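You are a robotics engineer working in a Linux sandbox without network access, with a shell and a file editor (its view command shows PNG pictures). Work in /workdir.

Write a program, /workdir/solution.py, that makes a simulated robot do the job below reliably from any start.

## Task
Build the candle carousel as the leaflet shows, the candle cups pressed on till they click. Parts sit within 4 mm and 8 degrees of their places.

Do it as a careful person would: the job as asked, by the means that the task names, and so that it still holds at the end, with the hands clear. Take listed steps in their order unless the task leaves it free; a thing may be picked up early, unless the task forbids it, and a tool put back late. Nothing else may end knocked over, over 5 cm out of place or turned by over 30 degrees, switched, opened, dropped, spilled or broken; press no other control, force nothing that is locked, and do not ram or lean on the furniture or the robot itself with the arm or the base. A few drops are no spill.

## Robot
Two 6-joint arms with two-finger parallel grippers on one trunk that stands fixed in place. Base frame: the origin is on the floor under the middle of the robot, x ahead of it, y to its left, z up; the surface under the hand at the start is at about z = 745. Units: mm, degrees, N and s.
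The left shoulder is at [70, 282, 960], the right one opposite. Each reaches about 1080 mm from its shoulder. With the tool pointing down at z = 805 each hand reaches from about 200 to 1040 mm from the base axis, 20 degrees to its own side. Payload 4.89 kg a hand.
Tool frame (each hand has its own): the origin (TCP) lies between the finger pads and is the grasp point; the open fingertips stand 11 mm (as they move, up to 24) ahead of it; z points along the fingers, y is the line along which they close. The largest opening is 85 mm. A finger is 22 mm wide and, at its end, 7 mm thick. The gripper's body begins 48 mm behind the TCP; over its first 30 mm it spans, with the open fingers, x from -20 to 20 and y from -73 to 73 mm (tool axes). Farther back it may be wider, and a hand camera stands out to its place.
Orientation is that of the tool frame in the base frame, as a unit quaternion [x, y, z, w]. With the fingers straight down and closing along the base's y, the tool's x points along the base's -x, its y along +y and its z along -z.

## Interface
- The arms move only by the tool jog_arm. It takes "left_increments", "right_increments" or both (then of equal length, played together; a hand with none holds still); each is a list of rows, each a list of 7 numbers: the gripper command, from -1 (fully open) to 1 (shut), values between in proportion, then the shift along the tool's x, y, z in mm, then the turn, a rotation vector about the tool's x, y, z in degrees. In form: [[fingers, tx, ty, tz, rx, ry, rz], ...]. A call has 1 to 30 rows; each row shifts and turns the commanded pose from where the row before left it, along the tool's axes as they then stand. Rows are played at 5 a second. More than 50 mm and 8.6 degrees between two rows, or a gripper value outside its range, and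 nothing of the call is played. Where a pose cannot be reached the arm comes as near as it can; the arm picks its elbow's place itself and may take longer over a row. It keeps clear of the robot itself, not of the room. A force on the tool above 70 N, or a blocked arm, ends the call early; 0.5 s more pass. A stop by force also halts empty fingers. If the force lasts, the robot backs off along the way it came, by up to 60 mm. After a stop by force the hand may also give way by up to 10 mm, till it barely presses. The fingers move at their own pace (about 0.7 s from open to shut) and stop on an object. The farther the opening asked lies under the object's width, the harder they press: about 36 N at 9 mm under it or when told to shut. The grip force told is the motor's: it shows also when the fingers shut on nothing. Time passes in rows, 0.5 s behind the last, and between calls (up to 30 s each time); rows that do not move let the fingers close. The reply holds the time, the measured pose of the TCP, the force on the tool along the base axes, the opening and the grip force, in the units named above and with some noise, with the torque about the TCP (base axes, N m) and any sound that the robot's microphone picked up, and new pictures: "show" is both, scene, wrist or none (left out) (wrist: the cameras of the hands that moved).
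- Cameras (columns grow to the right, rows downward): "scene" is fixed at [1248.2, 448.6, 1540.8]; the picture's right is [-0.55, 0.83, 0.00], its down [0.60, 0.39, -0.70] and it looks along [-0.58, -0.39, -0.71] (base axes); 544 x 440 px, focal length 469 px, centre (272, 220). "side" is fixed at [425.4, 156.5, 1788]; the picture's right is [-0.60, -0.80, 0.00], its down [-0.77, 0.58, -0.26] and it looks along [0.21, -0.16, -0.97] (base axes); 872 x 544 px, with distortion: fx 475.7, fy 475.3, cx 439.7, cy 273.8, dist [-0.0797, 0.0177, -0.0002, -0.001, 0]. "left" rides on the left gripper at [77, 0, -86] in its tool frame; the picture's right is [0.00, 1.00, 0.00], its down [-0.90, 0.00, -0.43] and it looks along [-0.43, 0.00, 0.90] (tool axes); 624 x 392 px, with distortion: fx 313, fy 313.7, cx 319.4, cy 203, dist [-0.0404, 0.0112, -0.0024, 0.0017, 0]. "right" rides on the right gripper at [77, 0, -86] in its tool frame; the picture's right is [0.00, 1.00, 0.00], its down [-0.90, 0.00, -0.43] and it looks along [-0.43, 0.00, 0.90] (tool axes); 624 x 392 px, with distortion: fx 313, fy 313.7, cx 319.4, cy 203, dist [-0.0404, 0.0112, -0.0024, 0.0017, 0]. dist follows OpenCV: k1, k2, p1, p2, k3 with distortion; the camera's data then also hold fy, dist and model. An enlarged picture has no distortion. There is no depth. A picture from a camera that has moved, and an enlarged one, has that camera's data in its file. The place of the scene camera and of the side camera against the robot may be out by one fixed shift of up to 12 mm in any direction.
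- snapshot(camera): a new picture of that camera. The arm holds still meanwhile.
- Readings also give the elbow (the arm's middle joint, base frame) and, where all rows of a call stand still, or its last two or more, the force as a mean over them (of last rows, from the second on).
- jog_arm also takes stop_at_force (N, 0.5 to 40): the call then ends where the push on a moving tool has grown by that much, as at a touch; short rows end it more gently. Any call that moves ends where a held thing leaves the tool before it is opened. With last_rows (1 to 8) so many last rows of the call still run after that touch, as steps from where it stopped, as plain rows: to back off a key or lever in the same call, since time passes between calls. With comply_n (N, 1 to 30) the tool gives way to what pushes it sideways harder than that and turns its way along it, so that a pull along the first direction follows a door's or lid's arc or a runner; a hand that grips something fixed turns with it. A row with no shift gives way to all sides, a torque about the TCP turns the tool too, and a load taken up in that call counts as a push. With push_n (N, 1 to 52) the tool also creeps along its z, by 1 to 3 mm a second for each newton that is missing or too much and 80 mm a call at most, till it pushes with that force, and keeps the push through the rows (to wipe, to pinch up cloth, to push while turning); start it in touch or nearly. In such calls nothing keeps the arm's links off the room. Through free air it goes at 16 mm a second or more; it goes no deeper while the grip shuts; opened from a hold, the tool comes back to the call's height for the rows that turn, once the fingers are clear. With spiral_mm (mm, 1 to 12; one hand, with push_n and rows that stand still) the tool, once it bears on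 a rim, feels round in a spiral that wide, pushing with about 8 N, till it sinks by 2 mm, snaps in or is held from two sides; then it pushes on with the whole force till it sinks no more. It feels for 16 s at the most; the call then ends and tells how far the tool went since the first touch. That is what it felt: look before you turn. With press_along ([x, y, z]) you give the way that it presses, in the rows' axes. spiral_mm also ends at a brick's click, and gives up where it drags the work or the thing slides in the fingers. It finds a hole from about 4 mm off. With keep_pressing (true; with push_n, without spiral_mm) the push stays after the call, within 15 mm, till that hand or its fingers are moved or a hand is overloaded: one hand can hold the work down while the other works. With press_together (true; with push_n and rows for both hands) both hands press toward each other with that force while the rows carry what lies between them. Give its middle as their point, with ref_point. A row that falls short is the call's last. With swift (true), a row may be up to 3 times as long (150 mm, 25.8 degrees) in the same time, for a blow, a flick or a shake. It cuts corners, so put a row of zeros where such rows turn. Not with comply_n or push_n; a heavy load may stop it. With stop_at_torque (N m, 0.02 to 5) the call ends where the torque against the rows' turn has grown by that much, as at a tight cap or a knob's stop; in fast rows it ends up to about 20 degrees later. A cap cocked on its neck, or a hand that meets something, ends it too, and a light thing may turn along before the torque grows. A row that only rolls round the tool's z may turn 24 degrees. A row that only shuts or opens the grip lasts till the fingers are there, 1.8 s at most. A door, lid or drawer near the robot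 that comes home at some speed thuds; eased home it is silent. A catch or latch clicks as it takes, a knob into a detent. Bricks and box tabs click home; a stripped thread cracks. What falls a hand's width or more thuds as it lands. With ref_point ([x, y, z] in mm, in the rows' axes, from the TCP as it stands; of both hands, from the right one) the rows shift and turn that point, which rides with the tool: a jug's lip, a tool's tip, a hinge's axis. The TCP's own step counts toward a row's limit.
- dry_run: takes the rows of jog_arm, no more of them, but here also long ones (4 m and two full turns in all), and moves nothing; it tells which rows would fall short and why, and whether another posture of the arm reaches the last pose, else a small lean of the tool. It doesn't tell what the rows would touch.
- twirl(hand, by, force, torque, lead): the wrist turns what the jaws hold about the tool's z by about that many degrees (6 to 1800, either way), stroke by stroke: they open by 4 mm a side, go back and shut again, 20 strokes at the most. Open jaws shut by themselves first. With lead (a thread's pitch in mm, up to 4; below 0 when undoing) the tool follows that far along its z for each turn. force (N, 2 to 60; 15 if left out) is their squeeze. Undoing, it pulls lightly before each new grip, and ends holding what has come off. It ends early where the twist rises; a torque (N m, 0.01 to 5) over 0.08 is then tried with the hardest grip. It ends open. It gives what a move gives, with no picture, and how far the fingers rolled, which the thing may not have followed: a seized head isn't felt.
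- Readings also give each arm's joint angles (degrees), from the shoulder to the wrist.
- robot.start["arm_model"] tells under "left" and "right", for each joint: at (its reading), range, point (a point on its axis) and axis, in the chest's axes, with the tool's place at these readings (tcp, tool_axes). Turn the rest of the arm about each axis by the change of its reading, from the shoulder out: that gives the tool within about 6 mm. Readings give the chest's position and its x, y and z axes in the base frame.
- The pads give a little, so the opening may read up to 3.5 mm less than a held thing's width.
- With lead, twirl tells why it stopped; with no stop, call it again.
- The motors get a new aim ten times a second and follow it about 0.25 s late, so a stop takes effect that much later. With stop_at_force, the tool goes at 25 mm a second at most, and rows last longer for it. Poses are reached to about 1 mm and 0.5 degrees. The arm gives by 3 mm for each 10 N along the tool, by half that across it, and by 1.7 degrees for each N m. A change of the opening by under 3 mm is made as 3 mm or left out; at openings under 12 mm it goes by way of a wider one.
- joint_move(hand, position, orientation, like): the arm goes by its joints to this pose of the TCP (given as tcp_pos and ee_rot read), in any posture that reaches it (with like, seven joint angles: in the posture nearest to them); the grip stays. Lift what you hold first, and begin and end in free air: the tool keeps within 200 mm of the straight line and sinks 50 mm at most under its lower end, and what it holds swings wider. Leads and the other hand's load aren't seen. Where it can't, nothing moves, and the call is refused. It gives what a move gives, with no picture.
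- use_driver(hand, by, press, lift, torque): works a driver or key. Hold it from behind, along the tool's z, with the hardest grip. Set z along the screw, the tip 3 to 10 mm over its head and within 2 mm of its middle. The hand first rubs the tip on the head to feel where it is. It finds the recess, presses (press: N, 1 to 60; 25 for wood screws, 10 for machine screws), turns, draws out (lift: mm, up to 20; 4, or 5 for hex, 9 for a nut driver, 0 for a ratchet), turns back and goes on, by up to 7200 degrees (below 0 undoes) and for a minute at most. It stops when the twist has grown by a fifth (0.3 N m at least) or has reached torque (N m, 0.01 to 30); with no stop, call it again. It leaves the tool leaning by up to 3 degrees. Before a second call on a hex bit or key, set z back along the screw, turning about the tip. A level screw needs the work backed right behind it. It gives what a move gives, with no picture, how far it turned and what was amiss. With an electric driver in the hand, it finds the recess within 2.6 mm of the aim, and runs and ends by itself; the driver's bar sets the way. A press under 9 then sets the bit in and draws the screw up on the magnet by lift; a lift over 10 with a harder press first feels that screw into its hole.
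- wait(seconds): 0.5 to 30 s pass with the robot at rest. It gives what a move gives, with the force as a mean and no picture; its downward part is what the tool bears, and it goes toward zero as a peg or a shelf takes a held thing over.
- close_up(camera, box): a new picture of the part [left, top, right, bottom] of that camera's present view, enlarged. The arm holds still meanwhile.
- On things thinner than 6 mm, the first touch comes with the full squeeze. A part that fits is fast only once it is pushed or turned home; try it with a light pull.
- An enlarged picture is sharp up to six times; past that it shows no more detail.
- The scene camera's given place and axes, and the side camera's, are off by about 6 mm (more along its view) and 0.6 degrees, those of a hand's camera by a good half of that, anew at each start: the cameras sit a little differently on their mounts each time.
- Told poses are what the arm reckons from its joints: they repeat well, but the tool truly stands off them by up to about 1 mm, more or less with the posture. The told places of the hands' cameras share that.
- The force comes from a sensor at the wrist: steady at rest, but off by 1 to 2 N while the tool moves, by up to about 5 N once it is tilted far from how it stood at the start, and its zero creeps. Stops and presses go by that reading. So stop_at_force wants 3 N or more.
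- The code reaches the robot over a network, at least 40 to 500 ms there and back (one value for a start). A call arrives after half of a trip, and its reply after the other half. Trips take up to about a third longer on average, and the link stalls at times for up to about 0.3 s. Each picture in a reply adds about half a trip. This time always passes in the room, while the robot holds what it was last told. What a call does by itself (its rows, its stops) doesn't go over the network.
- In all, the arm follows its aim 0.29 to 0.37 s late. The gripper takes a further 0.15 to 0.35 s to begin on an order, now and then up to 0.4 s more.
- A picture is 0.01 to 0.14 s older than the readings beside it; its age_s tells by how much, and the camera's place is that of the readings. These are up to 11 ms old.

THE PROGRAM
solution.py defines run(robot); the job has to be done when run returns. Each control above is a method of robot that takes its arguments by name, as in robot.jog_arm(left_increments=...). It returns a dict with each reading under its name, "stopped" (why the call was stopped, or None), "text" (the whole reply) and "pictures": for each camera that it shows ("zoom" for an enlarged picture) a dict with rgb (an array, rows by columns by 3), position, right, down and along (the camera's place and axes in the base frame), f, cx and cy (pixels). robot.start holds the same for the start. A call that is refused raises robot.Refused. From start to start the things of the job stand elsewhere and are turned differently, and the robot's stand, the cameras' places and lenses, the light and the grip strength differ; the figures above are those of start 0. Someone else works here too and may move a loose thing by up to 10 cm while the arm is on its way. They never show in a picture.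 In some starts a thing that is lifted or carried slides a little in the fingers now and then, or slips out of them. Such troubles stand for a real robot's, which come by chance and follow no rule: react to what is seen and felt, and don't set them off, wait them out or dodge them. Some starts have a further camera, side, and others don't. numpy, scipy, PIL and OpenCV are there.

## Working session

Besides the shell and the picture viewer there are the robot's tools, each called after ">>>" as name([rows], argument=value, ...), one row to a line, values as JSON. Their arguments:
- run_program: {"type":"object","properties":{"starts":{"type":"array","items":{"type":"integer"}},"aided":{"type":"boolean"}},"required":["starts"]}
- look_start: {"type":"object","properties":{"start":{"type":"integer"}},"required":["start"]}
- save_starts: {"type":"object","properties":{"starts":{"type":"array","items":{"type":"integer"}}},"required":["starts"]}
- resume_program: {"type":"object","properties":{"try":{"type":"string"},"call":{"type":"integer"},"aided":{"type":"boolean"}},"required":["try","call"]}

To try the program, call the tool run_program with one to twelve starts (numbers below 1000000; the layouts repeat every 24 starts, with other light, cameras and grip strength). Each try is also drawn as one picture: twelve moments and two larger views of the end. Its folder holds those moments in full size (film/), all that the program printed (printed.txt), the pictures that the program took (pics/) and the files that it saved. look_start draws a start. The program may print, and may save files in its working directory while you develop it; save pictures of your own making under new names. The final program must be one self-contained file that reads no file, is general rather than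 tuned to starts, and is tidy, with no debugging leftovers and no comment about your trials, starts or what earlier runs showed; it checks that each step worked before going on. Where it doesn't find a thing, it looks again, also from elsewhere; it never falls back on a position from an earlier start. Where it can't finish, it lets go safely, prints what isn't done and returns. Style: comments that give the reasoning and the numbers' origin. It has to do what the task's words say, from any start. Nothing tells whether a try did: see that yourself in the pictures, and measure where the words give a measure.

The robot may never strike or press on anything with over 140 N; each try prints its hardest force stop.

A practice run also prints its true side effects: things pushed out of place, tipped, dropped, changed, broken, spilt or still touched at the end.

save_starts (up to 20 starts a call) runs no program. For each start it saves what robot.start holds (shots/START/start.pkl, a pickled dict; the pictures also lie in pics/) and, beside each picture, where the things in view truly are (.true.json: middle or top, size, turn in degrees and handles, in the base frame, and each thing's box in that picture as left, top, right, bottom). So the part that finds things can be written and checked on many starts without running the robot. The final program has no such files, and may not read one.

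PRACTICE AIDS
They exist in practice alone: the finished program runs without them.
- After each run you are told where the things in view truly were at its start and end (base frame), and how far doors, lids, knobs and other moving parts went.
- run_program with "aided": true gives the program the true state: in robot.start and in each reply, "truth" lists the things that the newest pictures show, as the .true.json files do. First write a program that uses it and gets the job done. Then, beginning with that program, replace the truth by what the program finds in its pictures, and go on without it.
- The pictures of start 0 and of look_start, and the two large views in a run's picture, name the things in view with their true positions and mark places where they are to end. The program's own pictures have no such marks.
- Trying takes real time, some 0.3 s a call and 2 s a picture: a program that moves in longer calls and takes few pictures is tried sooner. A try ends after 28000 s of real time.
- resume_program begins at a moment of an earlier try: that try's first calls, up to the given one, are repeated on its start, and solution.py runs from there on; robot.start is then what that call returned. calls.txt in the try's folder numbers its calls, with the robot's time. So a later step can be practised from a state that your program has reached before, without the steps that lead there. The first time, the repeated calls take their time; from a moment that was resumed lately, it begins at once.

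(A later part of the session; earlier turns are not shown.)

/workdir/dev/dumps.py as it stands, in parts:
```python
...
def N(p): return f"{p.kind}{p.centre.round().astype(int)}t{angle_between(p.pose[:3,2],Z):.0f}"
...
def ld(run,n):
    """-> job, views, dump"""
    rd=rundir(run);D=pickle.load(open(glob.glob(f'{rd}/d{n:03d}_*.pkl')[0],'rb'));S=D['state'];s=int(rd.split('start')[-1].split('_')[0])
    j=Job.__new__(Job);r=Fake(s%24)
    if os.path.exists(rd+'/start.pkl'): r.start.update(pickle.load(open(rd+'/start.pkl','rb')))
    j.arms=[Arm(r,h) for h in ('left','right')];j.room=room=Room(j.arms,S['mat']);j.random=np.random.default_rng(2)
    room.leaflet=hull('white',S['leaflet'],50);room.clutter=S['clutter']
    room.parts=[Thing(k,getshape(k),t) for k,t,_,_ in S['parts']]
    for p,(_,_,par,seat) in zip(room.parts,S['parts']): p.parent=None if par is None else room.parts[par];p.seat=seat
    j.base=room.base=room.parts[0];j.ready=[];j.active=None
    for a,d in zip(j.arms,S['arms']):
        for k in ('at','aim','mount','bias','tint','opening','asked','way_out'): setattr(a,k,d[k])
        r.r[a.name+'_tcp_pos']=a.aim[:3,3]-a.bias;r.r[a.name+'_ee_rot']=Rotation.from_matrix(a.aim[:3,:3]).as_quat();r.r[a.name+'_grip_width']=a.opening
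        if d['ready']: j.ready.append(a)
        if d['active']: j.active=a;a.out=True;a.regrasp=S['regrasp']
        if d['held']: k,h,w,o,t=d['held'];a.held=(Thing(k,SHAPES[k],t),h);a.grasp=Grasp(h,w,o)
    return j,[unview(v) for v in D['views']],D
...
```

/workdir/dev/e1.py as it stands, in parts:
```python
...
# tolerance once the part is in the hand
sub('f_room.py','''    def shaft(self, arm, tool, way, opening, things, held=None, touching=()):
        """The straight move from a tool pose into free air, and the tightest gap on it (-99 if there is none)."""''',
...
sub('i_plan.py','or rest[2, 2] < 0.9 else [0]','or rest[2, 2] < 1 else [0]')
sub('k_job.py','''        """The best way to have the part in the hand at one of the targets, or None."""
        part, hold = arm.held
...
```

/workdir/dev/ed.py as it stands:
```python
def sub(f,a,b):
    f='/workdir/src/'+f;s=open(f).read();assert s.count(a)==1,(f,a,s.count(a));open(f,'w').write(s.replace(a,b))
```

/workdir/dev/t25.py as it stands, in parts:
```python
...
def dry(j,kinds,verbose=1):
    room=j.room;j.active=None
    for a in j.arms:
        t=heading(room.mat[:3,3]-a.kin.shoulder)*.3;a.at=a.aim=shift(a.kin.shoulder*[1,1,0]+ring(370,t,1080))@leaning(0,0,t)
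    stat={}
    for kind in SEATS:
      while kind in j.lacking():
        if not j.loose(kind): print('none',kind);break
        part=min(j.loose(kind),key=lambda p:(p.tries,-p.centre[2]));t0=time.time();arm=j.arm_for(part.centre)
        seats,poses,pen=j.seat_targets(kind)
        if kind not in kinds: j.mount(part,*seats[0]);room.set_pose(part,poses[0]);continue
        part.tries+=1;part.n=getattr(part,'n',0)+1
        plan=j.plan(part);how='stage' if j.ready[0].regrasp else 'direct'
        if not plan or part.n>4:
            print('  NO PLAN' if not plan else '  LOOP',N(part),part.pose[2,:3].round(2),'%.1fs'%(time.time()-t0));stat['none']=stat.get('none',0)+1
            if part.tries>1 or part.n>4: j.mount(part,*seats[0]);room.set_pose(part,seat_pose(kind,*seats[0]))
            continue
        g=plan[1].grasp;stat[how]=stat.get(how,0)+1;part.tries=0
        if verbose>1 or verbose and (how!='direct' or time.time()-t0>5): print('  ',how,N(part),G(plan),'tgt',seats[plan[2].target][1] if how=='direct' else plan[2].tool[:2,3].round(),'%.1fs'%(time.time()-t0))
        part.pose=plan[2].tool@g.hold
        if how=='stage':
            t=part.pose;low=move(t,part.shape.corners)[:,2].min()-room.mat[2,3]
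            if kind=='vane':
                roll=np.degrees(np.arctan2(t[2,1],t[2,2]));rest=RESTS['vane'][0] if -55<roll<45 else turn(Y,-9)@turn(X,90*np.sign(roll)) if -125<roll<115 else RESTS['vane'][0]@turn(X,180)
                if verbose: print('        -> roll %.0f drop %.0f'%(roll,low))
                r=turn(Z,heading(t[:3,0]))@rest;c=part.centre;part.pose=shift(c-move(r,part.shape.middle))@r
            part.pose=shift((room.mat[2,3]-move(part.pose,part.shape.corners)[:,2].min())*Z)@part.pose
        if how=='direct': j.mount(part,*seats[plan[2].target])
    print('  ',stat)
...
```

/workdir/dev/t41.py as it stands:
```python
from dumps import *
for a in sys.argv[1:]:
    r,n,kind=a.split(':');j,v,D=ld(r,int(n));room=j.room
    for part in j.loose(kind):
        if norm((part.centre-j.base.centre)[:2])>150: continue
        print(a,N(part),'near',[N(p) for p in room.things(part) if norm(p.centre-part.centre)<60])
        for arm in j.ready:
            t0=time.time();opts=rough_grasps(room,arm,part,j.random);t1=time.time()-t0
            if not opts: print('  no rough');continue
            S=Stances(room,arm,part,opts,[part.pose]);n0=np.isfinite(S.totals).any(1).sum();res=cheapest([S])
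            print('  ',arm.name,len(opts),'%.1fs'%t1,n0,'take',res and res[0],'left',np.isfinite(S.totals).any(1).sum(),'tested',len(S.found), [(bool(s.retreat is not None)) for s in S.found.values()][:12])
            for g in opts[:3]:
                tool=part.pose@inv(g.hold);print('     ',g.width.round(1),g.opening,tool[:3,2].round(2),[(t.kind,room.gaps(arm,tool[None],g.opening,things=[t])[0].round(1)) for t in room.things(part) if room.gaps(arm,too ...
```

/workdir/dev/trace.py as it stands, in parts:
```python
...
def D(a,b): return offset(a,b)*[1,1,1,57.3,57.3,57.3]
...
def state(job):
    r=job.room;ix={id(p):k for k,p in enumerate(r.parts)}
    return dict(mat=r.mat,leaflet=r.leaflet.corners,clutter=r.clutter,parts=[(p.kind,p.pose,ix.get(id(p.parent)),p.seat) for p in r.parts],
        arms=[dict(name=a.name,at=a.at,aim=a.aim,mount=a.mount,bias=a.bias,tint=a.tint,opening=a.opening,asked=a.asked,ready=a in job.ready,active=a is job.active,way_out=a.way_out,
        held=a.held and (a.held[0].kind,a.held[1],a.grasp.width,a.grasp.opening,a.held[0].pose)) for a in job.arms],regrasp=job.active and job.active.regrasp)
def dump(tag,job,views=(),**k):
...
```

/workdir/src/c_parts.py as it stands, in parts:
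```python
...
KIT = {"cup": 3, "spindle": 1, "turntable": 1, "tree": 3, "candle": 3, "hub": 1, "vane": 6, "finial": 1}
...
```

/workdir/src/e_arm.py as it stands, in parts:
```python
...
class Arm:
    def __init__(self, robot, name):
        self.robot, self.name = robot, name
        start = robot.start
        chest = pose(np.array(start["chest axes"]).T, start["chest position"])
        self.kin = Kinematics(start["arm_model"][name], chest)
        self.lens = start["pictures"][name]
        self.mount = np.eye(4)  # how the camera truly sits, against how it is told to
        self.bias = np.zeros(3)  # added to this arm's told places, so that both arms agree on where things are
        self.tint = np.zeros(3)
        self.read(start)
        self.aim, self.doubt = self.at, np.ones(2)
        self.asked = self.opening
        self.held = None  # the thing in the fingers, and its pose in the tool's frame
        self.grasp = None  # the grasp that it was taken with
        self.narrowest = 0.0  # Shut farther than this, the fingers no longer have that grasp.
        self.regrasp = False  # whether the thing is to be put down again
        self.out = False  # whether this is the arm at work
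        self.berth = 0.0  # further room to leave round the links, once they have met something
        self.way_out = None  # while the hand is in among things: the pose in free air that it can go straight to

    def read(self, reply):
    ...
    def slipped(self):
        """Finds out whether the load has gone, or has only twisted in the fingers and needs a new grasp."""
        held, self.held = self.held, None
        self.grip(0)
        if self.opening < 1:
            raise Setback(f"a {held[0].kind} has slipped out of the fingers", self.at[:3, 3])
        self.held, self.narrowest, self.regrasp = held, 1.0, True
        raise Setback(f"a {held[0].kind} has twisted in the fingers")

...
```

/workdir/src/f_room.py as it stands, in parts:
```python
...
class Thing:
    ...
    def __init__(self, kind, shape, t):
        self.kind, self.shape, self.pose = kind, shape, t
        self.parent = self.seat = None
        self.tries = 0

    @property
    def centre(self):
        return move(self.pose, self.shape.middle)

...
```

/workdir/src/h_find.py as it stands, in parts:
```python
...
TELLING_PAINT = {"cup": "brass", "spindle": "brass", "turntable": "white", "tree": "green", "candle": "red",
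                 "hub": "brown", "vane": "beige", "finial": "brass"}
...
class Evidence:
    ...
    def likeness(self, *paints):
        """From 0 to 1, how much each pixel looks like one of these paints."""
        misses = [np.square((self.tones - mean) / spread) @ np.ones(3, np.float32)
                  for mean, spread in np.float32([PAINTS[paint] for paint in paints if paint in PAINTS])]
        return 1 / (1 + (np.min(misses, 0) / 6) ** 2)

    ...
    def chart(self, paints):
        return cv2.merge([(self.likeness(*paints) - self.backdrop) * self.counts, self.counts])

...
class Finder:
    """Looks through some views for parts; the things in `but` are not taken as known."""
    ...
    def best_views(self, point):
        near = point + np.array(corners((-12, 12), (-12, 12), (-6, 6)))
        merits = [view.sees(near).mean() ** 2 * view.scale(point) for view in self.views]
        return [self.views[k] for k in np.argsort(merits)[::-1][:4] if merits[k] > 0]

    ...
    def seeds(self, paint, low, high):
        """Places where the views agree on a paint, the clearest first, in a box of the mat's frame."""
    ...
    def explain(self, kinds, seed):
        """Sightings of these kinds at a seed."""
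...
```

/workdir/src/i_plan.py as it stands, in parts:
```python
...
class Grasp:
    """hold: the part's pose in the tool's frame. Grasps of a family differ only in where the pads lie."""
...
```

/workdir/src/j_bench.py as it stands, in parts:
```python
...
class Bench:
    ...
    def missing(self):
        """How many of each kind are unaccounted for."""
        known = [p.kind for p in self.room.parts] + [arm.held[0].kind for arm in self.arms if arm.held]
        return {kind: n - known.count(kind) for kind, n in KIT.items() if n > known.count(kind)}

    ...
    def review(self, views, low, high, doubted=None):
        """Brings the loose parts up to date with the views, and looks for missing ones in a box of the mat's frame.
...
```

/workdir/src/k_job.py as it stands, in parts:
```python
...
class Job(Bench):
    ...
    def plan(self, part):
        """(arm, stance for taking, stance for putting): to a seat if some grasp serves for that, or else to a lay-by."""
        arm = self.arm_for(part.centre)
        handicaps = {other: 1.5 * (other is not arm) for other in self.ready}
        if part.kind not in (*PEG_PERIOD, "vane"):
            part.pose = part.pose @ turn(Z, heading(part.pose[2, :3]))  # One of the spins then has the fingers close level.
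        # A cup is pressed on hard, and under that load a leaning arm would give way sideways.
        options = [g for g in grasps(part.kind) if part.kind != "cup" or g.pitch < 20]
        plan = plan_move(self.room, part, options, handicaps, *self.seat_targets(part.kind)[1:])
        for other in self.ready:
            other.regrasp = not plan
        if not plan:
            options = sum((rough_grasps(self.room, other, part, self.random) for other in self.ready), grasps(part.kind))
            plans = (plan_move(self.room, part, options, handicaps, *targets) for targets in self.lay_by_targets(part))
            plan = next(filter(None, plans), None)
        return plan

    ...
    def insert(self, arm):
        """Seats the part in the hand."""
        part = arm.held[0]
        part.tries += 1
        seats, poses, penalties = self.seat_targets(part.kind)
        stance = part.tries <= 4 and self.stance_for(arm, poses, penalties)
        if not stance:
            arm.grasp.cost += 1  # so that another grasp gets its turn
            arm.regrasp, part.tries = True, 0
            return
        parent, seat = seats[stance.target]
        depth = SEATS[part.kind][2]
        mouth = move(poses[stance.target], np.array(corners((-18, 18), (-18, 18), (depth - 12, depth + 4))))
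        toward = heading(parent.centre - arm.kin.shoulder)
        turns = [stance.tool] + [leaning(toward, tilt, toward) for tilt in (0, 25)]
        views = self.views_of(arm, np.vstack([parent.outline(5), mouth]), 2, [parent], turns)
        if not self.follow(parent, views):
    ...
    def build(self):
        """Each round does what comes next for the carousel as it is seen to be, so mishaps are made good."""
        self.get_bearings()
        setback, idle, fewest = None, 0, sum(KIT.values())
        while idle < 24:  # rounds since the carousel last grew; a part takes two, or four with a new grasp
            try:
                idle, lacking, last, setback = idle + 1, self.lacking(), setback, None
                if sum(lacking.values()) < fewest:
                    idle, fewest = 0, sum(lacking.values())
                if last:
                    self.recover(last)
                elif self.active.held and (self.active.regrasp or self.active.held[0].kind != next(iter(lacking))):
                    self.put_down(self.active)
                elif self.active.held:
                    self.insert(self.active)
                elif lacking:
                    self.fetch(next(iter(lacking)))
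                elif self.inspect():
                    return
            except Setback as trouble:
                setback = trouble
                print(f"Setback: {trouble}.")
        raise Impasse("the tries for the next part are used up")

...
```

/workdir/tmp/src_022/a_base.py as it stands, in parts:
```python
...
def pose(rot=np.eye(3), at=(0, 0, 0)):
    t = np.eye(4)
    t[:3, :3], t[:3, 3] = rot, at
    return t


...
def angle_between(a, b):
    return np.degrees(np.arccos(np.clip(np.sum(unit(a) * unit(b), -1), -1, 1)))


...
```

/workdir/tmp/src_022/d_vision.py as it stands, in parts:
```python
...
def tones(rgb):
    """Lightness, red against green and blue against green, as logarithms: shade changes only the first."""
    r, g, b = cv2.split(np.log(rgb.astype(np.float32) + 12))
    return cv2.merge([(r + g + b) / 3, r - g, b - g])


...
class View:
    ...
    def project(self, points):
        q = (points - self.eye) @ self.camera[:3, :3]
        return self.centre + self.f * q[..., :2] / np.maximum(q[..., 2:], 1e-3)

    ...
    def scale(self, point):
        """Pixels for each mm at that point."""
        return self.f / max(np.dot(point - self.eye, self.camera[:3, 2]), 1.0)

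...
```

```bash
cd /workdir/dev; python3 - <<'EOF'
from ed import sub
sub('k_job.py','''        for other in self.ready:
            other.regrasp = not plan
        if not plan:
''','''        part.regrasp = not plan
        if part.regrasp:
''')
sub('k_job.py','arm.regrasp, part.tries = True, 0','part.regrasp, part.tries = True, 0')
sub('k_job.py','(self.active.regrasp or self.active.held[0].kind','(self.active.held[0].regrasp or self.active.held[0].kind')
sub('e_arm.py','''        self.regrasp = False  # whether the thing is to be put down again
''','')
sub('e_arm.py','self.held, self.narrowest, self.regrasp = held, 1.0, True','self.held, self.narrowest, held[0].regrasp = held, 1.0, True')
sub('f_room.py','''        self.tries = 0
''','''        self.tries = 0
        self.regrasp = False  # whether, once in a hand, it is to be put down again for a better grasp
''')
def rep(f,a,b):
    s=open(f).read();assert a in s,(f,a);open(f,'w').write(s.replace(a,b))
rep('trace.py',"regrasp=job.active and job.active.regrasp)","regrasp=bool(job.active and job.active.held and job.active.held[0].regrasp))")
rep('dumps.py',";a.regrasp=S['regrasp']","")
rep('dumps.py',"a.grasp=Grasp(h,w,o)","a.grasp=Grasp(h,w,o);a.held[0].regrasp=S['regrasp']")
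rep('t25.py',"j.ready[0].regrasp","part.regrasp")
EOF
export OMP_NUM_THREADS=1 OPENBLAS_NUM_THREADS=1
(python3 t35.py 0 1 2 3 4 5 6 7 8 9 10 11 > ../tmp/o1.txt 2>&1 &) ; python3 t35.py 12 13 14 15 16 17 18 19 20 21 22 23 > ../tmp/o2.txt 2>&1; sleep 20; cut -c1-330 ../tmp/o1.txt ../tmp/o2.txt
```

```text
0 loaded 13301 mm, risk 403 (lift 56 insert 325 put 22), min edge 86, rows 2600, 44s | put cup [-90. 357.]->[-20. 300.] ; put vane [ 166. -138.]->[ -40. -220.] ; put vane [ -68. -236.]->[ -40. -220.]
1 loaded 13181 mm, risk 362 (lift 20 insert 332 put 10), min edge 86, rows 2564, 40s | put vane [  72. -135.]->[ -40. -220.] ; put vane [ 63. 126.]->[-40. 320.] ; put vane [162. 252.]->[-20. 320.]
2 loaded 13254 mm, risk 368 (lift 23 insert 340 put 5), min edge 86, rows 2629, 42s | put vane [ 40. 151.]->[-20. 320.] ; put vane [138. 254.]->[-20. 320.]
3 loaded 12748 mm, risk 388 (lift 48 insert 336 put 4), min edge 82, rows 2386, 30s | put vane [127. 341.]->[-20. 320.]
4 loaded 14904 mm, risk 440 (lift 39 insert 398 put 3), min edge 90, rows 2827, 41s | put cup [172. 293.]->[-20. 300.] ; put cup [-35. 300.]->[-20. 300.] ; put vane [ 72. 371.]->[-40. 320.]
5 loaded 12223 mm, risk 295 (lift 26 insert 268 put 0), min edge 115, rows 2452, 28s | put candle [167. 314.]->[-20. 320.]
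6 loaded 15403 mm, risk 336 (lift 34 insert 299 put 3), min edge 104, rows 2444, 32s | put vane [ 176. -255.]->[ -40. -220.]
7 loaded 11923 mm, risk 355 (lift 66 insert 287 put 3), min edge 97, rows 2472, 30s | put vane [  96. -158.]->[ -40. -220.]
8 loaded 11635 mm, risk 359 (lift 63 insert 296 put 0), min edge 34, rows 2359, 33s | 
9 loaded 12797 mm, risk 323 (lift 20 insert 289 put 14), min edge 91, rows 2784, 42s | put tree [-106. -452.]->[ -40. -220.] ; put tree [ -44. -218.]->[ -40. -220.] ; put vane [ 107. -167.]->[ -40. -220.] ; put vane [ -56. -248.]->[ -40. -220.]
10 loaded 12639 mm, risk 445 (lift 100 insert 345 put 0), min edge 85, rows 2437, 28s | 
11 loaded 12863 mm, risk 406 (lift 69 insert 309 put 29), min edge 77, rows 2584, 45s | put cup [-90. -90.]->[ -40. -220.] ; put vane [-122.  413.]->[ -0. 380.] ; put vane [-21. 367.]->[ 40. 360.]
12 loaded 12462 mm, risk 317 (lift 45 insert 271 put 1), min edge 120, rows 2574, 32s | put vane [-27. 403.]->[-20. 320.]
13 loaded 12872 mm, risk 341 (lift 39 insert 299 put 3), min edge 106, rows 2574, 33s | put vane [ 149. -196.]->[ -40. -200.] ; put vane [ 27. 268.]->[-20. 320.]
14 loaded 13675 mm, risk 348 (lift 37 insert 304 put 8), min edge 85, rows 2775, 47s | put tree [168. -55.]->[ -60. -200.] ; put vane [ -5. 132.]->[-20. 320.] ; put finial [ 174. -276.]->[ -40. -220.]
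15 loaded 13316 mm, risk 356 (lift 32 insert 320 put 4), min edge 84, rows 2824, 44s | put tree [ 190. -256.]->[ -40. -240.] ; put tree [ -41. -240.]->[ -40. -240.] ; put vane [  70. -380.]->[ -20. -260.] ; put vane [-72. 205.]->[-40. 320.]
16 loaded 12622 mm, risk 386 (lift 37 insert 348 put 1), min edge 79, rows 2607, 33s | put tree [ 191. -303.]->[  40. -360.] ; put tree [  39. -360.]->[  40. -360.]
17 loaded 12694 mm, risk 381 (lift 45 insert 330 put 6), min edge 69, rows 2363, 31s | put vane [-72. 109.]->[-120.  180.]
18 loaded 13770 mm, risk 428 (lift 77 insert 338 put 13), min edge 81, rows 2822, 38s | put vane [ 175. -259.]->[ -20. -260.] ; put vane [ 66. 127.]->[-20. 320.] ; put vane [179. 291.]->[-100.  160.]
19 loaded 12461 mm, risk 335 (lift 30 insert 304 put 0), min edge 88, rows 2459, 30s | put vane [168. 249.]->[-20. 320.]
20 loaded 12923 mm, risk 340 (lift 27 insert 310 put 2), min edge 94, rows 2759, 40s | put tree [ -30. -454.]->[ -20. -240.] ; put tree [ -24. -238.]->[ -20. -240.] ; put candle [171. -40.]->[ -20. -220.]
21 loaded 13107 mm, risk 346 (lift 39 insert 305 put 2), min edge 101, rows 2730, 35s | put candle [175.  98.]->[-20. 360.] ; put candle [-18. 354.]->[-20. 360.] ; put vane [-54. 301.]->[-40. 320.] ; put vane [ 60. 379.]->[ 80. 360.]
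22 loaded 12608 mm, risk 383 (lift 43 insert 340 put 0), min edge 81, rows 2334, 28s | 
23 loaded 12563 mm, risk 306 (lift 24 insert 281 put 1), min edge 105, rows 2650, 33s | put candle [174. 242.]->[-40. 320.] ; put vane [170. 332.]->[-20. 320.]
```

```bash
cd /workdir/dev; export OMP_NUM_THREADS=1 OPENBLAS_NUM_THREADS=1; cp -r ../src ../tmp/src_024a; cat t39.py; python3 t41.py 023_start260:49:tree 023_start262:77:candle 023_start256:115:vane; ls ../runs/023_start260 | head -80 | tr '\n' ' '
```

```text
from dumps import *
vs=[]
for a in sys.argv[1:]:
    r,n=a.split(':');raw=n.endswith('r');j,v,D=ld(r,int(n.rstrip('r')));vs+=[(j,x,raw) for x in v[:int(os.environ.get("K",4))]]
ims=[overlay(v,[] if raw else j.room.blockers()) for j,v,raw in vs]
while len(ims)%2: ims.append(ims[0]*0)
ims=[cv2.resize(i,(624,392)) for i in ims]
cv2.imwrite('/workdir/tmp/a.png',np.vstack([np.hstack(ims[i:i+2]) for i in range(0,len(ims),2)]))
023_start260:49:tree tree[745   6 781]t104 near ['cup[773  51 782]t0']
   left 93 2.1s 93 take None left 0 tested 106 [False, False, False, False, False, False, False, False, False, False, False, False]
      22.5 36 [ 0.19 -0.12 -0.97] [('base', np.float64(0.0))]
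      22.5 36 [ 0.19 -0.12 -0.97] [('base', np.float64(0.0))]
      21.8 34 [-0. -0. -1.] [('base', np.float64(3.7)), ('spindle', np.float64(2.4))]
   right 107 2.0s 107 take None left 0 tested 123 [False, False, False, False, False, False, False, False, False, False, False, False]
      23.0 36 [ 0. -0. -1.] [('spindle', np.float64(-4.2))]
      23.0 36 [-0. -0. -1.] []
      23.0 36 [ 0.44 -0.1  -0.89] [('base', np.float64(1.3)), ('cup', np.float64(3.5))]
023_start262:77:candle candle[766 105 760]t90 near ['fixture[754 126 759]t0', 'candle[794  89 760]t90']
  no rough
  no rough
023_start262:77:candle candle[794  89 760]t90 near ['fixture[754 126 759]t0', 'cup[770  49 782]t0', 'candle[766 105 760]t90']
  no rough
  no rough
023_start256:115:vane vane[834 -29 909]t81 near ['hub[812 -11 909]t3', 'vane[870 -42 904]t3', 'vane[813 -77 905]t3']
   left 6 1.5s 6 take None left 0 tested 4 [False, False, False, False]
      33.0 46 [ 0.12 -0.44 -0.89] [('hub', np.float64(1.8))]
      33.0 46 [ 0.12 -0.44 -0.89] [('hub', np.float64(1.8))]
      31.1 44 [ 0.12 -0.44 -0.89] [('hub', np.float64(-0.4))]
   right 2 2.2s 2 take None left 0 tested 0 []
      31.3 44 [ 0.2  -0.41 -0.89] [('hub', np.float64(-0.3))]
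      31.3 44 [ 0.2  -0.41 -0.89] [('hub', np.float64(-0.3))]
calls.txt d001_review.pkl d002_fetch.pkl d003_review.pkl d004_hold.pkl d005_insert.pkl d006_hold.pkl d007_fetch.pkl d008_review.pkl d009_hold.pkl d010_insert.pkl d011_hold.pkl d012_fetch.pkl d013_review.pkl d014_hold.pkl d015_insert.pkl d016_hold.pkl d017_fetch.pkl d018_review.pkl d019_hold.pkl d020_insert.pkl d021_hold.pkl d022_fetch.pkl d023_review.pkl d024_hold.pkl d025_insert.pkl d026_hold.pkl d027_fetch.pkl d028_review.pkl d029_hold.pkl d030_insert.pkl d031_review.pkl d032_fetch.pkl d033_review.pkl d034_hold.pkl d035_insert.pkl d036_hold.pkl d037_fetch.pkl d038_review.pkl d039_hold.pkl d040_put.pkl d041_hold.pkl d042_fetch.pkl d043_review.pkl d044_hold.pkl d045_insert.pkl d046_review.pkl d047_fetch.pkl d048_review.pkl d049_fetch.pkl d050_review.pkl d051_fetch.pkl d052_review.pkl d053_fetch.pkl d054_review.pkl d055_fetch.pkl d056_review.pkl d057_fetch.pkl d058_review.pkl d059_fetch.pkl d060_review.pkl d061_fetch.pkl d062_review.pkl d063_fetch.pkl d064_review.pkl d065_fetch.pkl d066_review.pkl film film.png log.txt pics printed.txt solution.py start.pkl 
```

```bash
cd /workdir; for s in 255 256 257 260 262 263 241 244; do echo "== $s"; grep -n "INJECTED\|!! \|NO PLAN" runs/023_start$s/log.txt | cut -c1-150 | awk 'NR<=14'; done
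```

```text
== 255
13:  214   32   INJECTED cup [756.2 -70.6 905.7]
14:  214   32   !! Setback a cup has slipped out of the fingers
74:  397   41   INJECTED spindle [822.6  -5.6 980.8]
75:  397   41   !! Setback a spindle has slipped out of the fingers
90:  650   69   !! Impasse a spindle is nowhere to be found
== 256
116:  253   31   INJECTED cup [842.1 100.3 947.4]
117:  253   31   !! Setback a cup has slipped out of the fingers
326:  538   53   INJECTED tree [ 778.7 -125.9  872. ]
327:  538   53   !! Setback a tree has slipped out of the fingers
350:  565   62   NO PLAN tree[ 765 -199  763]t104 2 2.5s
407:  666   75   NO PLAN tree[ 991 -320  754]t104 1 0.0s
408:  666   76   NO PLAN tree[ 991 -320  754]t104 8 0.1s
779: 1255  143   INJECTED vane [810.7  22.2 962.9]
780: 1255  143   !! Setback a vane has slipped out of the fingers
817: 1294  159   NO PLAN vane[834 -29 909]t81 3 0.4s
818: 1294  165   NO PLAN vane[834 -29 909]t81 384 1.8s
819: 1294  169   NO PLAN vane[834 -29 909]t81 384 3.9s
820: 1294  172   NO PLAN vane[834 -29 909]t81 96 2.6s
821: 1294  172   !! Setback a vane lies where no grasp gets at it
== 257
73:  210   33   INJECTED cup [795.9 396.3 849.7]
74:  210   33   !! Setback a cup has slipped out of the fingers
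89:  228   35   !! Setback a cup is no longer where it was
367:  624   64   INJECTED tree [858.6 -54.  901.3]
368:  624   64   !! Setback a tree has slipped out of the fingers
434:  746   78   INJECTED tree [773.5  79.6 918.4]
435:  746   78   !! Setback a tree has slipped out of the fingers
519:  912  101   NO PLAN tree[808   8 816]t93 1 1.6s
520:  912  107   NO PLAN tree[808   8 816]t93 8 1.0s
591: 1059  126   INJECTED candle [880.7  -9.9 876.2]
592: 1059  126   !! Setback a candle has slipped out of the fingers
683: 1185  143   NO PLAN candle[922 -70 760]t90 1 0.0s
684: 1185  143   NO PLAN candle[922 -70 760]t90 8 0.1s
945: 1606  199   NO PLAN vane[628 129 756]t91 1 0.1s
== 260
94:  459   46   INJECTED tree [748.3  63.2 873. ]
95:  459   46   !! Setback a tree has slipped out of the fingers
121:  530   56   NO PLAN tree[ 760 -477  754]t103 2 0.0s
122:  530   58   NO PLAN tree[ 760 -477  754]t103 8 0.1s
137:  605   63   INJECTED tree [747.8 -26.8 896.2]
138:  605   63   !! Setback a tree has slipped out of the fingers
151:  631   73   NO PLAN tree[745   6 781]t104 2 3.5s
152:  631   79   NO PLAN tree[745   6 781]t104 8 2.3s
153:  631  102   NO PLAN tree[745   6 781]t104 96 23.2s
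154:  631  102   !! Setback a tree lies where no grasp gets at it
158:  667  107   NO PLAN tree[745   6 781]t104 2 3.7s
159:  667  113   NO PLAN tree[745   6 781]t104 8 2.4s
160:  667  137   NO PLAN tree[745   6 781]t104 96 23.6s
161:  667  137   !! Setback a tree lies where no grasp gets at it
== 262
66:  192   33   !! Setback a cup is no longer where it was
169:  328   41   !! Setback the base is not as it was
235:  413   45   INJECTED spindle [ 804.9 -223.5  977.6]
236:  413   45   !! Setback a spindle has slipped out of the fingers
400:  651   67   INJECTED tree [861.1 -59.7 896.8]
401:  651   67   !! Setback a tree has slipped out of the fingers
504:  795   89   INJECTED candle [792.   85.7 934.7]
505:  795   89   !! Setback a candle has slipped out of the fingers
545:  849  101   INJECTED candle [776.7  62.5 960.6]
546:  849  101   !! Setback a candle has slipped out of the fingers
572:  880  112   NO PLAN candle[794  89 760]t90 2 0.3s
573:  880  113   NO PLAN candle[794  89 760]t90 8 0.2s
574:  880  114   NO PLAN candle[794  89 760]t90 96 1.2s
575:  880  114   !! Setback a candle lies where no grasp gets at it
== 263
77:  413   46   INJECTED turntable [806.8  33.5 929.5]
78:  413   46   !! Setback a turntable has slipped out of the fingers
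108:  516   60   INJECTED tree [811.4   6.9 907.8]
109:  516   60   !! Setback a tree has slipped out of the fingers
121:  540   65   NO PLAN tree[870  -2 780]t103 3 0.6s
122:  540   69   NO PLAN tree[870  -2 780]t103 8 0.6s
188:  802  106   INJECTED candle [932.4 -97.5 838.4]
189:  802  106   !! Setback a candle has slipped out of the fingers
218:  877  116   NO PLAN candle[976 180 751]t90 2 0.0s
219:  877  117   NO PLAN candle[976 180 751]t90 8 0.1s
224:  899  117   INJECTED candle [769.2 234.  853.3]
225:  899  117   !! Setback a candle has slipped out of the fingers
231:  911  119   NO PLAN candle[861 209 761]t93 2 0.1s
232:  911  120   NO PLAN candle[861 209 761]t93 8 0.1s
== 241
27:  232   31   !! Setback a cup is no longer where it was
87:  425   44   INJECTED turntable [798.3 -95.8 942. ]
88:  425   44   !! Setback a turntable has slipped out of the fingers
146:  983  221   !! Setback a turntable is no longer where it was
158: 1090  249   !! Setback a turntable is no longer where it was
198: 1478  377   !! Setback a turntable is no longer where it was
228: 1753  468   !! Setback a turntable is no longer where it was
248: 1904  519   !! Setback a turntable is no longer where it was
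266: 2050  568   !! Setback a turntable is no longer where it was
300: 2347  669   !! Setback a turntable is no longer where it was
348: 2856  839   !! Setback a turntable is no longer where it was
370: 3026  902   !! Setback a turntable is no longer where it was
384: 3147  936   !! Setback a turntable is no longer where it was
406: 3311  990   !! Setback a turntable is no longer where it was
== 244
42:  304   35   NO PLAN cup[966 185 755]t94 1 0.0s
43:  304   37   NO PLAN cup[966 185 755]t94 104 0.2s
52:  353   39   NO PLAN cup[771 189 765]t94 1 0.0s
109:  585   65   !! Setback a turntable has not stayed in its seat
132:  895  104   !! Impasse a spindle is nowhere to be found
```

```bash
cd /workdir/dev; export OMP_NUM_THREADS=1 OPENBLAS_NUM_THREADS=1; K=2 python3 t39.py 023_start260:48 023_start262:78 023_start256:116; ls ../runs/023_start256 | grep -A3 d115; ls ../runs/023_start262 | grep -A3 d077
```

```text
d115_fetch.pkl
d116_review.pkl
d117_hold.pkl
d118_insert.pkl
d077_fetch.pkl
d078_review.pkl
d079_fetch.pkl
d080_review.pkl
```

View /workdir/tmp/a.png

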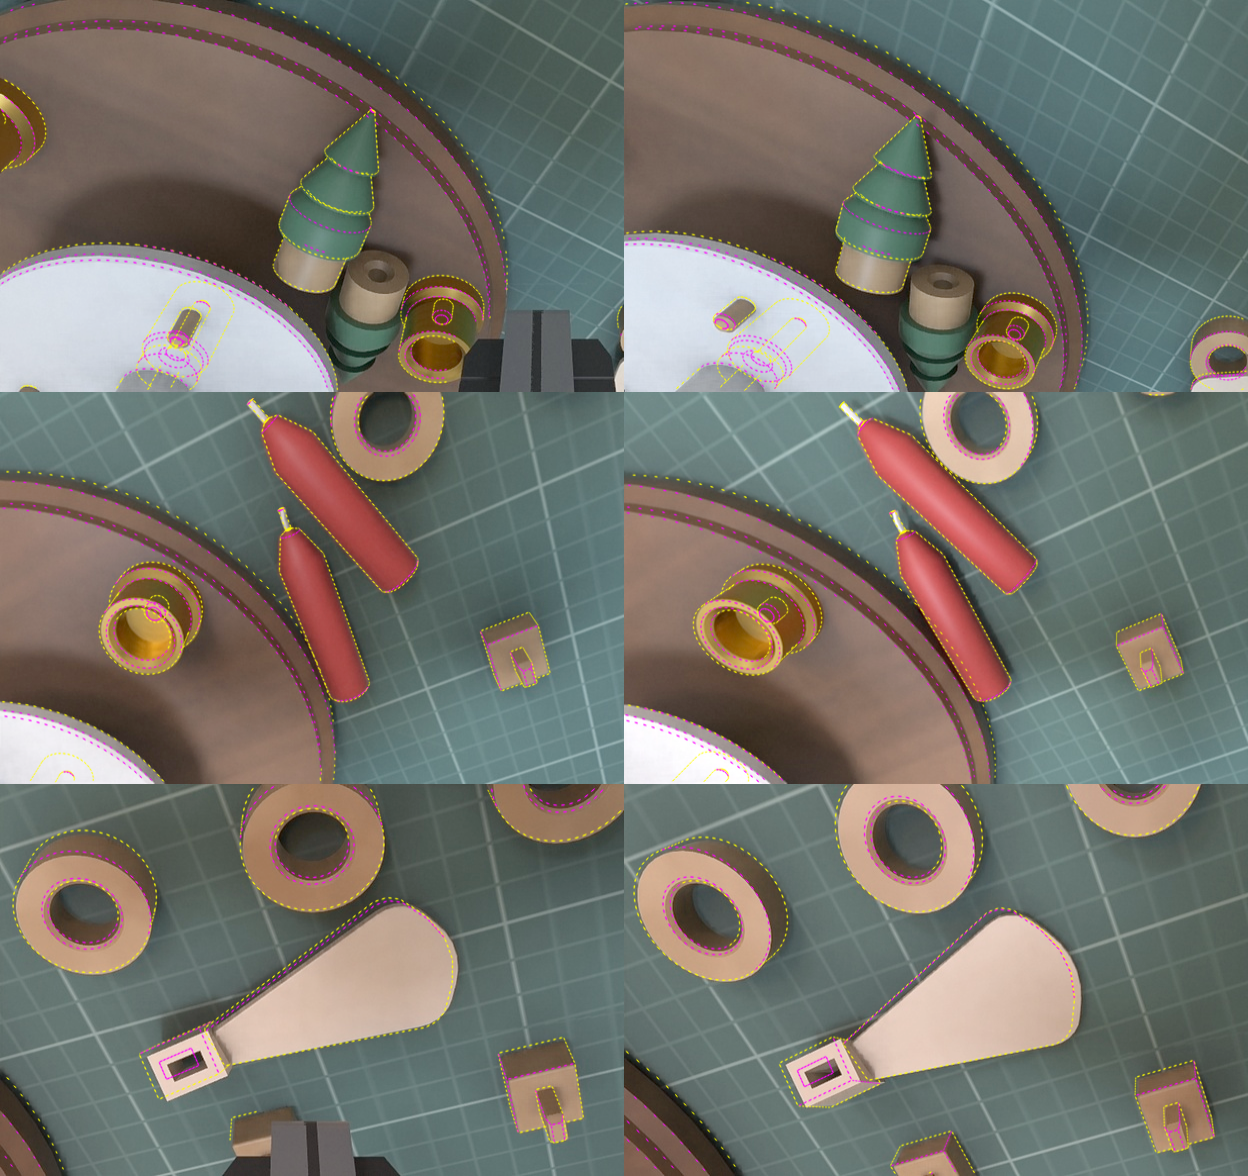

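```bash
cd /workdir/dev; export OMP_NUM_THREADS=1 OPENBLAS_NUM_THREADS=1; sed -n 812,824p ../runs/023_start256/log.txt | cut -c1-200; K=2 python3 t39.py 023_start256:114 023_start255:26 023_start255:28
```

```text
 1288  158  > fetch vane d113 call 730
 1291  158      TEXT head pan, tilt: [-0.8, 45.1]
 1292  158      TEXT head pan, tilt: [-0.8, 45.1]
 1294  158      TEXT head pan, tilt: [-0.8, 45.1]
 1294  159   review d114 3 gone [] new [] moved [('vane[834 -29 909]t81', [-5.0, 1.0, 7.0, 9.0, 20.0, 14.0])] missing {}
 1294  159   NO PLAN vane[834 -29 909]t81 3 0.4s
 1294  165   NO PLAN vane[834 -29 909]t81 384 1.8s
 1294  169   NO PLAN vane[834 -29 909]t81 384 3.9s
 1294  172   NO PLAN vane[834 -29 909]t81 96 2.6s
 1294  172   !! Setback a vane lies where no grasp gets at it
 1294  172  > recover a vane lies where no grasp gets at it
 1294  172  > fetch vane d115 call 736
 1312  172      TEXT head pan, tilt: [-0.8, 45.1]
```

View /workdir/tmp/a.png

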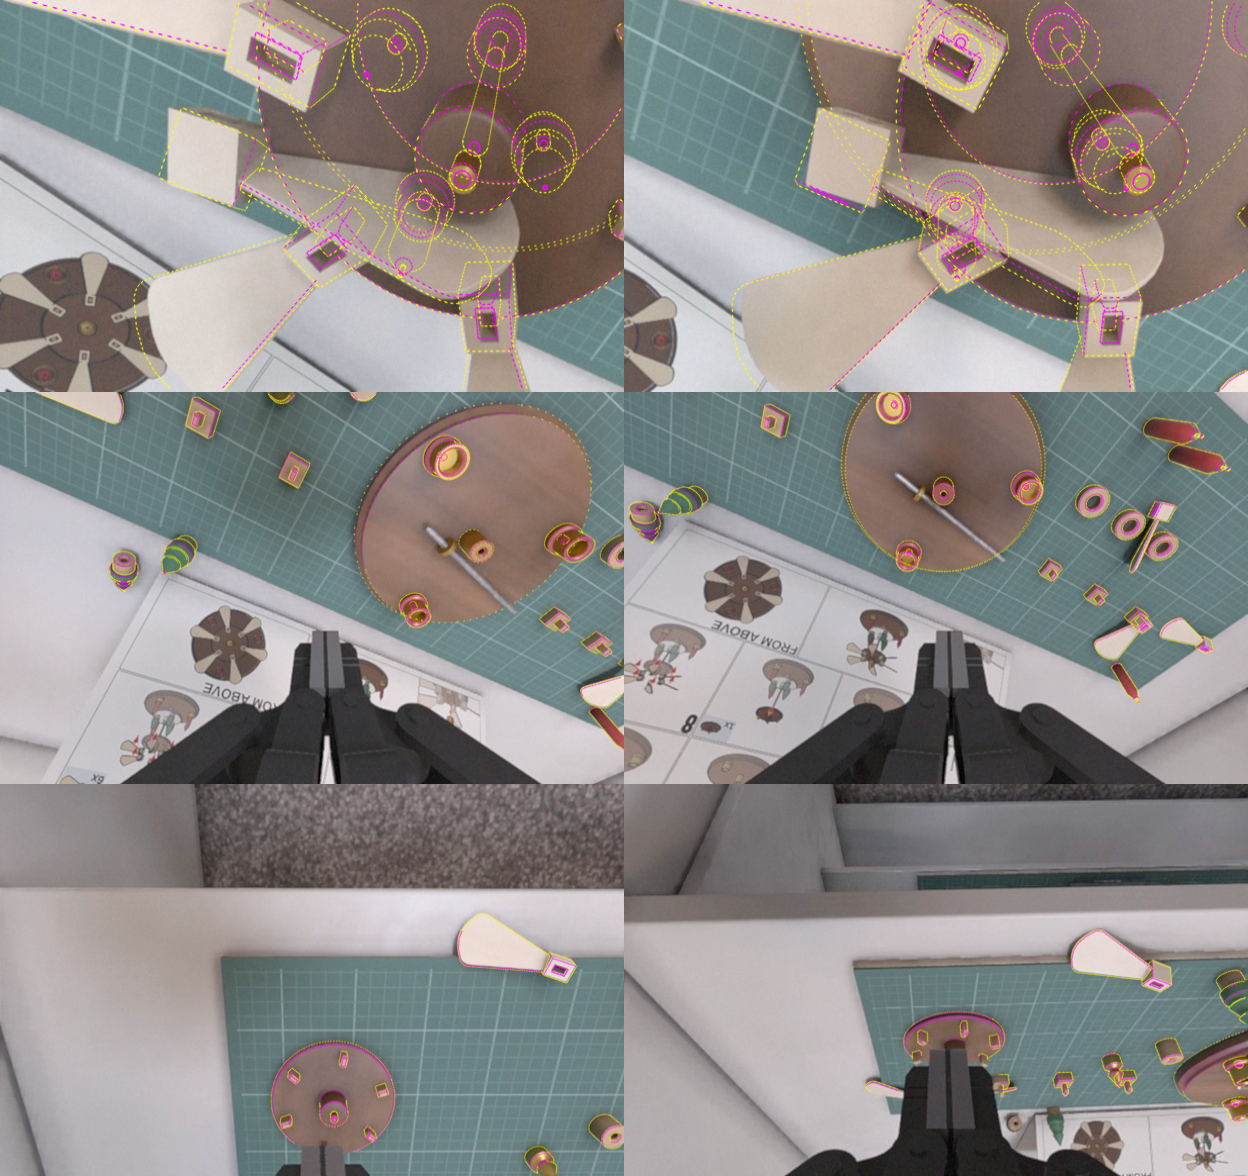

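```bash
cd /workdir/dev; export OMP_NUM_THREADS=1 OPENBLAS_NUM_THREADS=1; cat > t42.py <<'EOF'
from dumps import *
for a in sys.argv[1:]:
    r,n=a.split(':');j,v,D=ld(r,int(n));room=j.room;t0=time.time();before=set(room.parts);m=j.missing()
    j.review(v,D['low'],D['high'],None if D['doubted'] is None else room.parts[D['doubted']])
    print(a,len(v),'missing',m,'->',j.missing(),'new',[N(p) for p in room.parts if p not in before],'gone',[N(p) for p in before if p not in room.parts],'%.0fs'%(time.time()-t0))
EOF
grep "review d" ../runs/023_start255/log.txt | tail -12 | cut -c1-140;  grep "review d" ../runs/023_start260/log.txt | sed -n 8,16p | cut -c1-170; python3 t42.py 023_start255:26 023_start255:27 023_start255:28 023_start260:31 023_start260:46 023_start260:48
```

```text
  162   31   review d001 24 gone [] new ['vane[ 636 -240  758]t16', 'vane[826 365 760]t26', 'cup[872 325 765]t2', 'candle[682 124 786]t1', '
  195   31   review d003 3 gone [] new [] moved [] missing {}
  228   33    review d006 3 gone [] new ['cup[681 -71 765]t1'] moved [] missing {}
  235   34   review d008 3 gone [] new [] moved [] missing {}
  280   35   review d013 3 gone [] new [] moved [] missing {}
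  325   37   review d018 3 gone [] new [] moved [] missing {}
  376   40   review d023 3 gone [] new [] moved [] missing {}
  410   42    review d026 3 gone [] new [] moved [('candle[683 124 786]t1', [0.0, -1.0, -0.0, 1.0, 1.0, -8.0]), ('candle[686 161 786]t1', [-
  468   47    review d028 24 gone [] new [] moved [('candle[915 334 785]t1', [0.0, -0.0, -0.0, -0.0, -0.0, 5.0]), ('tree[ 659 -145  779]t1',
  526   55    review d029 24 gone [] new [] moved [('candle[683 125 786]t1', [1.0, 0.0, -0.0, 0.0, -0.0, -12.0]), ('candle[915 334 785]t2', 
  588   62    review d030 24 gone [] new [] moved [('candle[683 125 786]t1', [-0.0, 0.0, 0.0, -0.0, -0.0, 8.0]), ('candle[686 162 786]t1', [
  650   67    review d031 24 gone [] new [] moved [('candle[683 125 786]t0', [-0.0, -0.0, -0.0, -0.0, 0.0, 5.0]), ('candle[915 334 786]t2', 
  474   51    review d031 3 gone [] new [] moved [('candle[837 176 786]t1', [-1.0, -0.0, 1.0, 1.0, -0.0, -8.0]), ('candle[970 -46 757]t75', [-1.0, -0.0, -1.0, 9.0, -1.0, 
  482   51   review d033 3 gone [] new [] moved [] missing {'tree': 1}
  530   56   review d038 3 gone [] new [] moved [] missing {'tree': 1}
  569   60   review d043 3 gone [] new [] moved [] missing {'tree': 1}
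  624   68    review d046 3 gone [] new ['tree[745   6 781]t104'] moved [] missing {'tree': 1}
  631   69   review d048 3 gone [] new [] moved [] missing {'tree': 1}
  667  103   review d050 3 gone [] new [] moved [] missing {'tree': 1}
  701  138   review d052 3 gone [] new [] moved [] missing {'tree': 1}
  735  170   review d054 3 gone [] new [] moved [] missing {'tree': 1}
023_start255:26 3 missing {'spindle': 1} -> {} new ['spindle[832  14 778]t93'] gone [] 2sTraceback (most recent call last):
  File "/workdir/dev/t42.py", line 4, in <module>
    j.review(v,D['low'],D['high'],None if D['doubted'] is None else room.parts[D['doubted']])
               ~^^^^^^^
KeyError: 'low'
```

```bash
cd /workdir/dev; export OMP_NUM_THREADS=1 OPENBLAS_NUM_THREADS=1; python3 t42.py 023_start255:28 023_start255:29 023_start255:30 023_start260:31 023_start260:46 023_start260:48; K=4 python3 t39.py 023_start260:31 023_start260:46
```

```text
023_start255:28 24 missing {'spindle': 1} -> {} new ['spindle[831  15 778]t92'] gone [] 4s
023_start255:29 24 missing {'spindle': 1} -> {'spindle': 1} new [] gone [] 4s
023_start255:30 24 missing {'spindle': 1} -> {'spindle': 1} new [] gone [] 4s
023_start260:31 3 missing {'tree': 1} -> {'tree': 1} new [] gone [] 1s
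023_start260:46 3 missing {'tree': 2} -> {'tree': 2} new [] gone [] 1s
023_start260:48 3 missing {'tree': 1} -> {'tree': 1} new [] gone [] 1s
```

View /workdir/tmp/a.png

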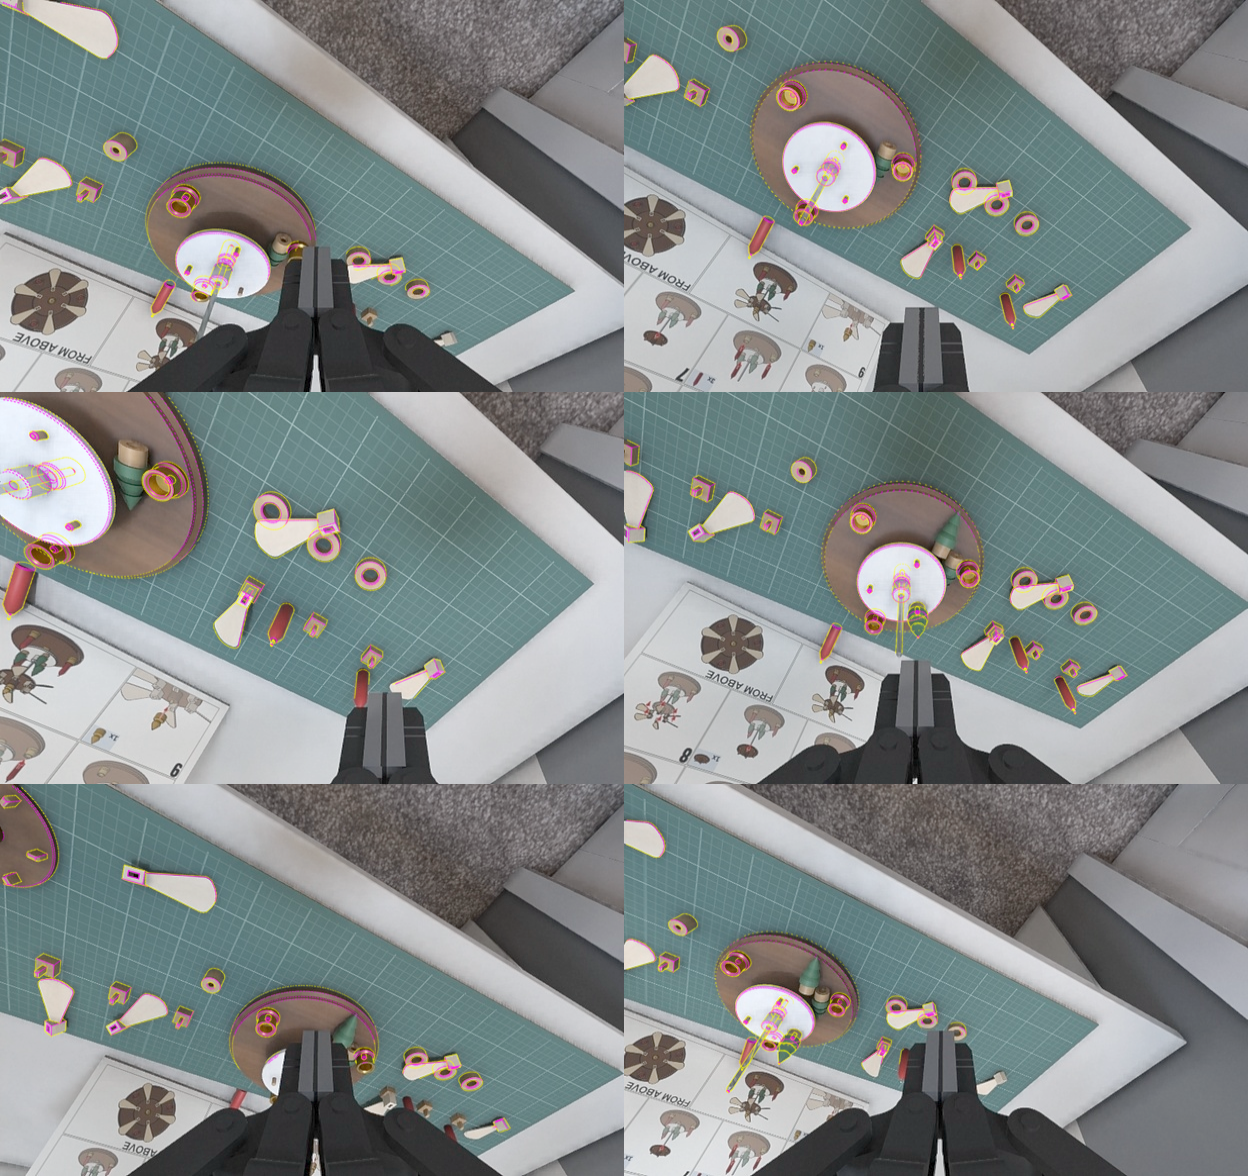

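```bash
cd /workdir/dev; export OMP_NUM_THREADS=1 OPENBLAS_NUM_THREADS=1; grep -n "def tones" -A14 ../src/d_vision.py; cat > t43.py <<'EOF'
from dumps import *
r,n,paint=sys.argv[1].split(':');j,v,D=ld(r,int(n));room=j.room
F=Finder(room,v);ims=[]
c=np.array(eval(sys.argv[2]),float)
for view in F.best_views(c)[:3]:
    e=F.evidence(view);ch=e.chart((paint,))[...,0];uv=view.project(c[None])[0]/2;x,y=uv.astype(int);R=int(45*view.scale(c)/2)
    def crop(a): return cv2.resize(cv2.getRectSubPix(np.float32(a),(2*R,2*R),(float(x),float(y))),(300,300),interpolation=cv2.INTER_NEAREST)
    g=lambda a:np.dstack([np.clip(crop(a),0,1)*255]*3)
    rgb=np.dstack([crop(cv2.pyrDown(view.rgb)[...,k]) for k in (2,1,0)])
    ims.append(np.hstack([rgb,g(e.likeness(paint)),g(e.backdrop),g(ch/2+.5)]))
    print(e.tones[y-1:y+2,x-1:x+2].reshape(-1,3).mean(0),view.scale(c))
cv2.imwrite('/workdir/tmp/a.png',np.vstack(ims).astype(np.uint8))
S=list(itertools.islice(F.seeds(paint,D['low'],D['high']),10));print(np.round(S))
kinds=[k for k in KIT if TELLING_PAINT[k]==paint]
for s in S[:4]: print(s.round(),[(x.kind,x.centre.round().tolist(),round(float(angle_between(x.pose[:3,2],Z))),round(x.edges,2),round(float(x.colour),2)) for x in F.explain(kinds,s)])
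EOF
python3 t43.py 023_start260:31:green "(783,28,781)"
```

```text
16:def tones(rgb):
17-    """Lightness, red against green and blue against green, as logarithms: shade changes only the first."""
18-    r, g, b = cv2.split(np.log(rgb.astype(np.float32) + 12))
19-    return cv2.merge([(r + g + b) / 3, r - g, b - g])
20-
21-
22-def hidden(points, eye, blockers):
23-    """Which points have one of these shapes, each at its pose, between them and the eye."""
24-    rays = unit(points - eye)
25-    covered = np.zeros(len(points), bool)
26-    for shape, t in blockers:
27-        middle = move(t, shape.middle) - eye
28-        near = ~covered & (middle @ middle - (rays @ middle) ** 2 < (shape.radius + 1) ** 2)
29-        if near.any():
30-            back = inv(t)
[ 0.14 -0.05 -0.15] 1.340105909506568
[-0.35 -0.02 -0.13] 0.9272444282064434
[-0.22  0.25 -0.21] 0.9244741155899646
[[789.  32. 780.]]
[789.  32. 780.] [('tree', [771.0, 27.0, 794.0], 14, np.float64(0.38), 0.24), ('tree', [783.0, 30.0, 783.0], 97, np.float64(0.55), 0.16), ('tree', [783.0, 30.0, 783.0], 94, np.float64(0.55), 0.14)]
```

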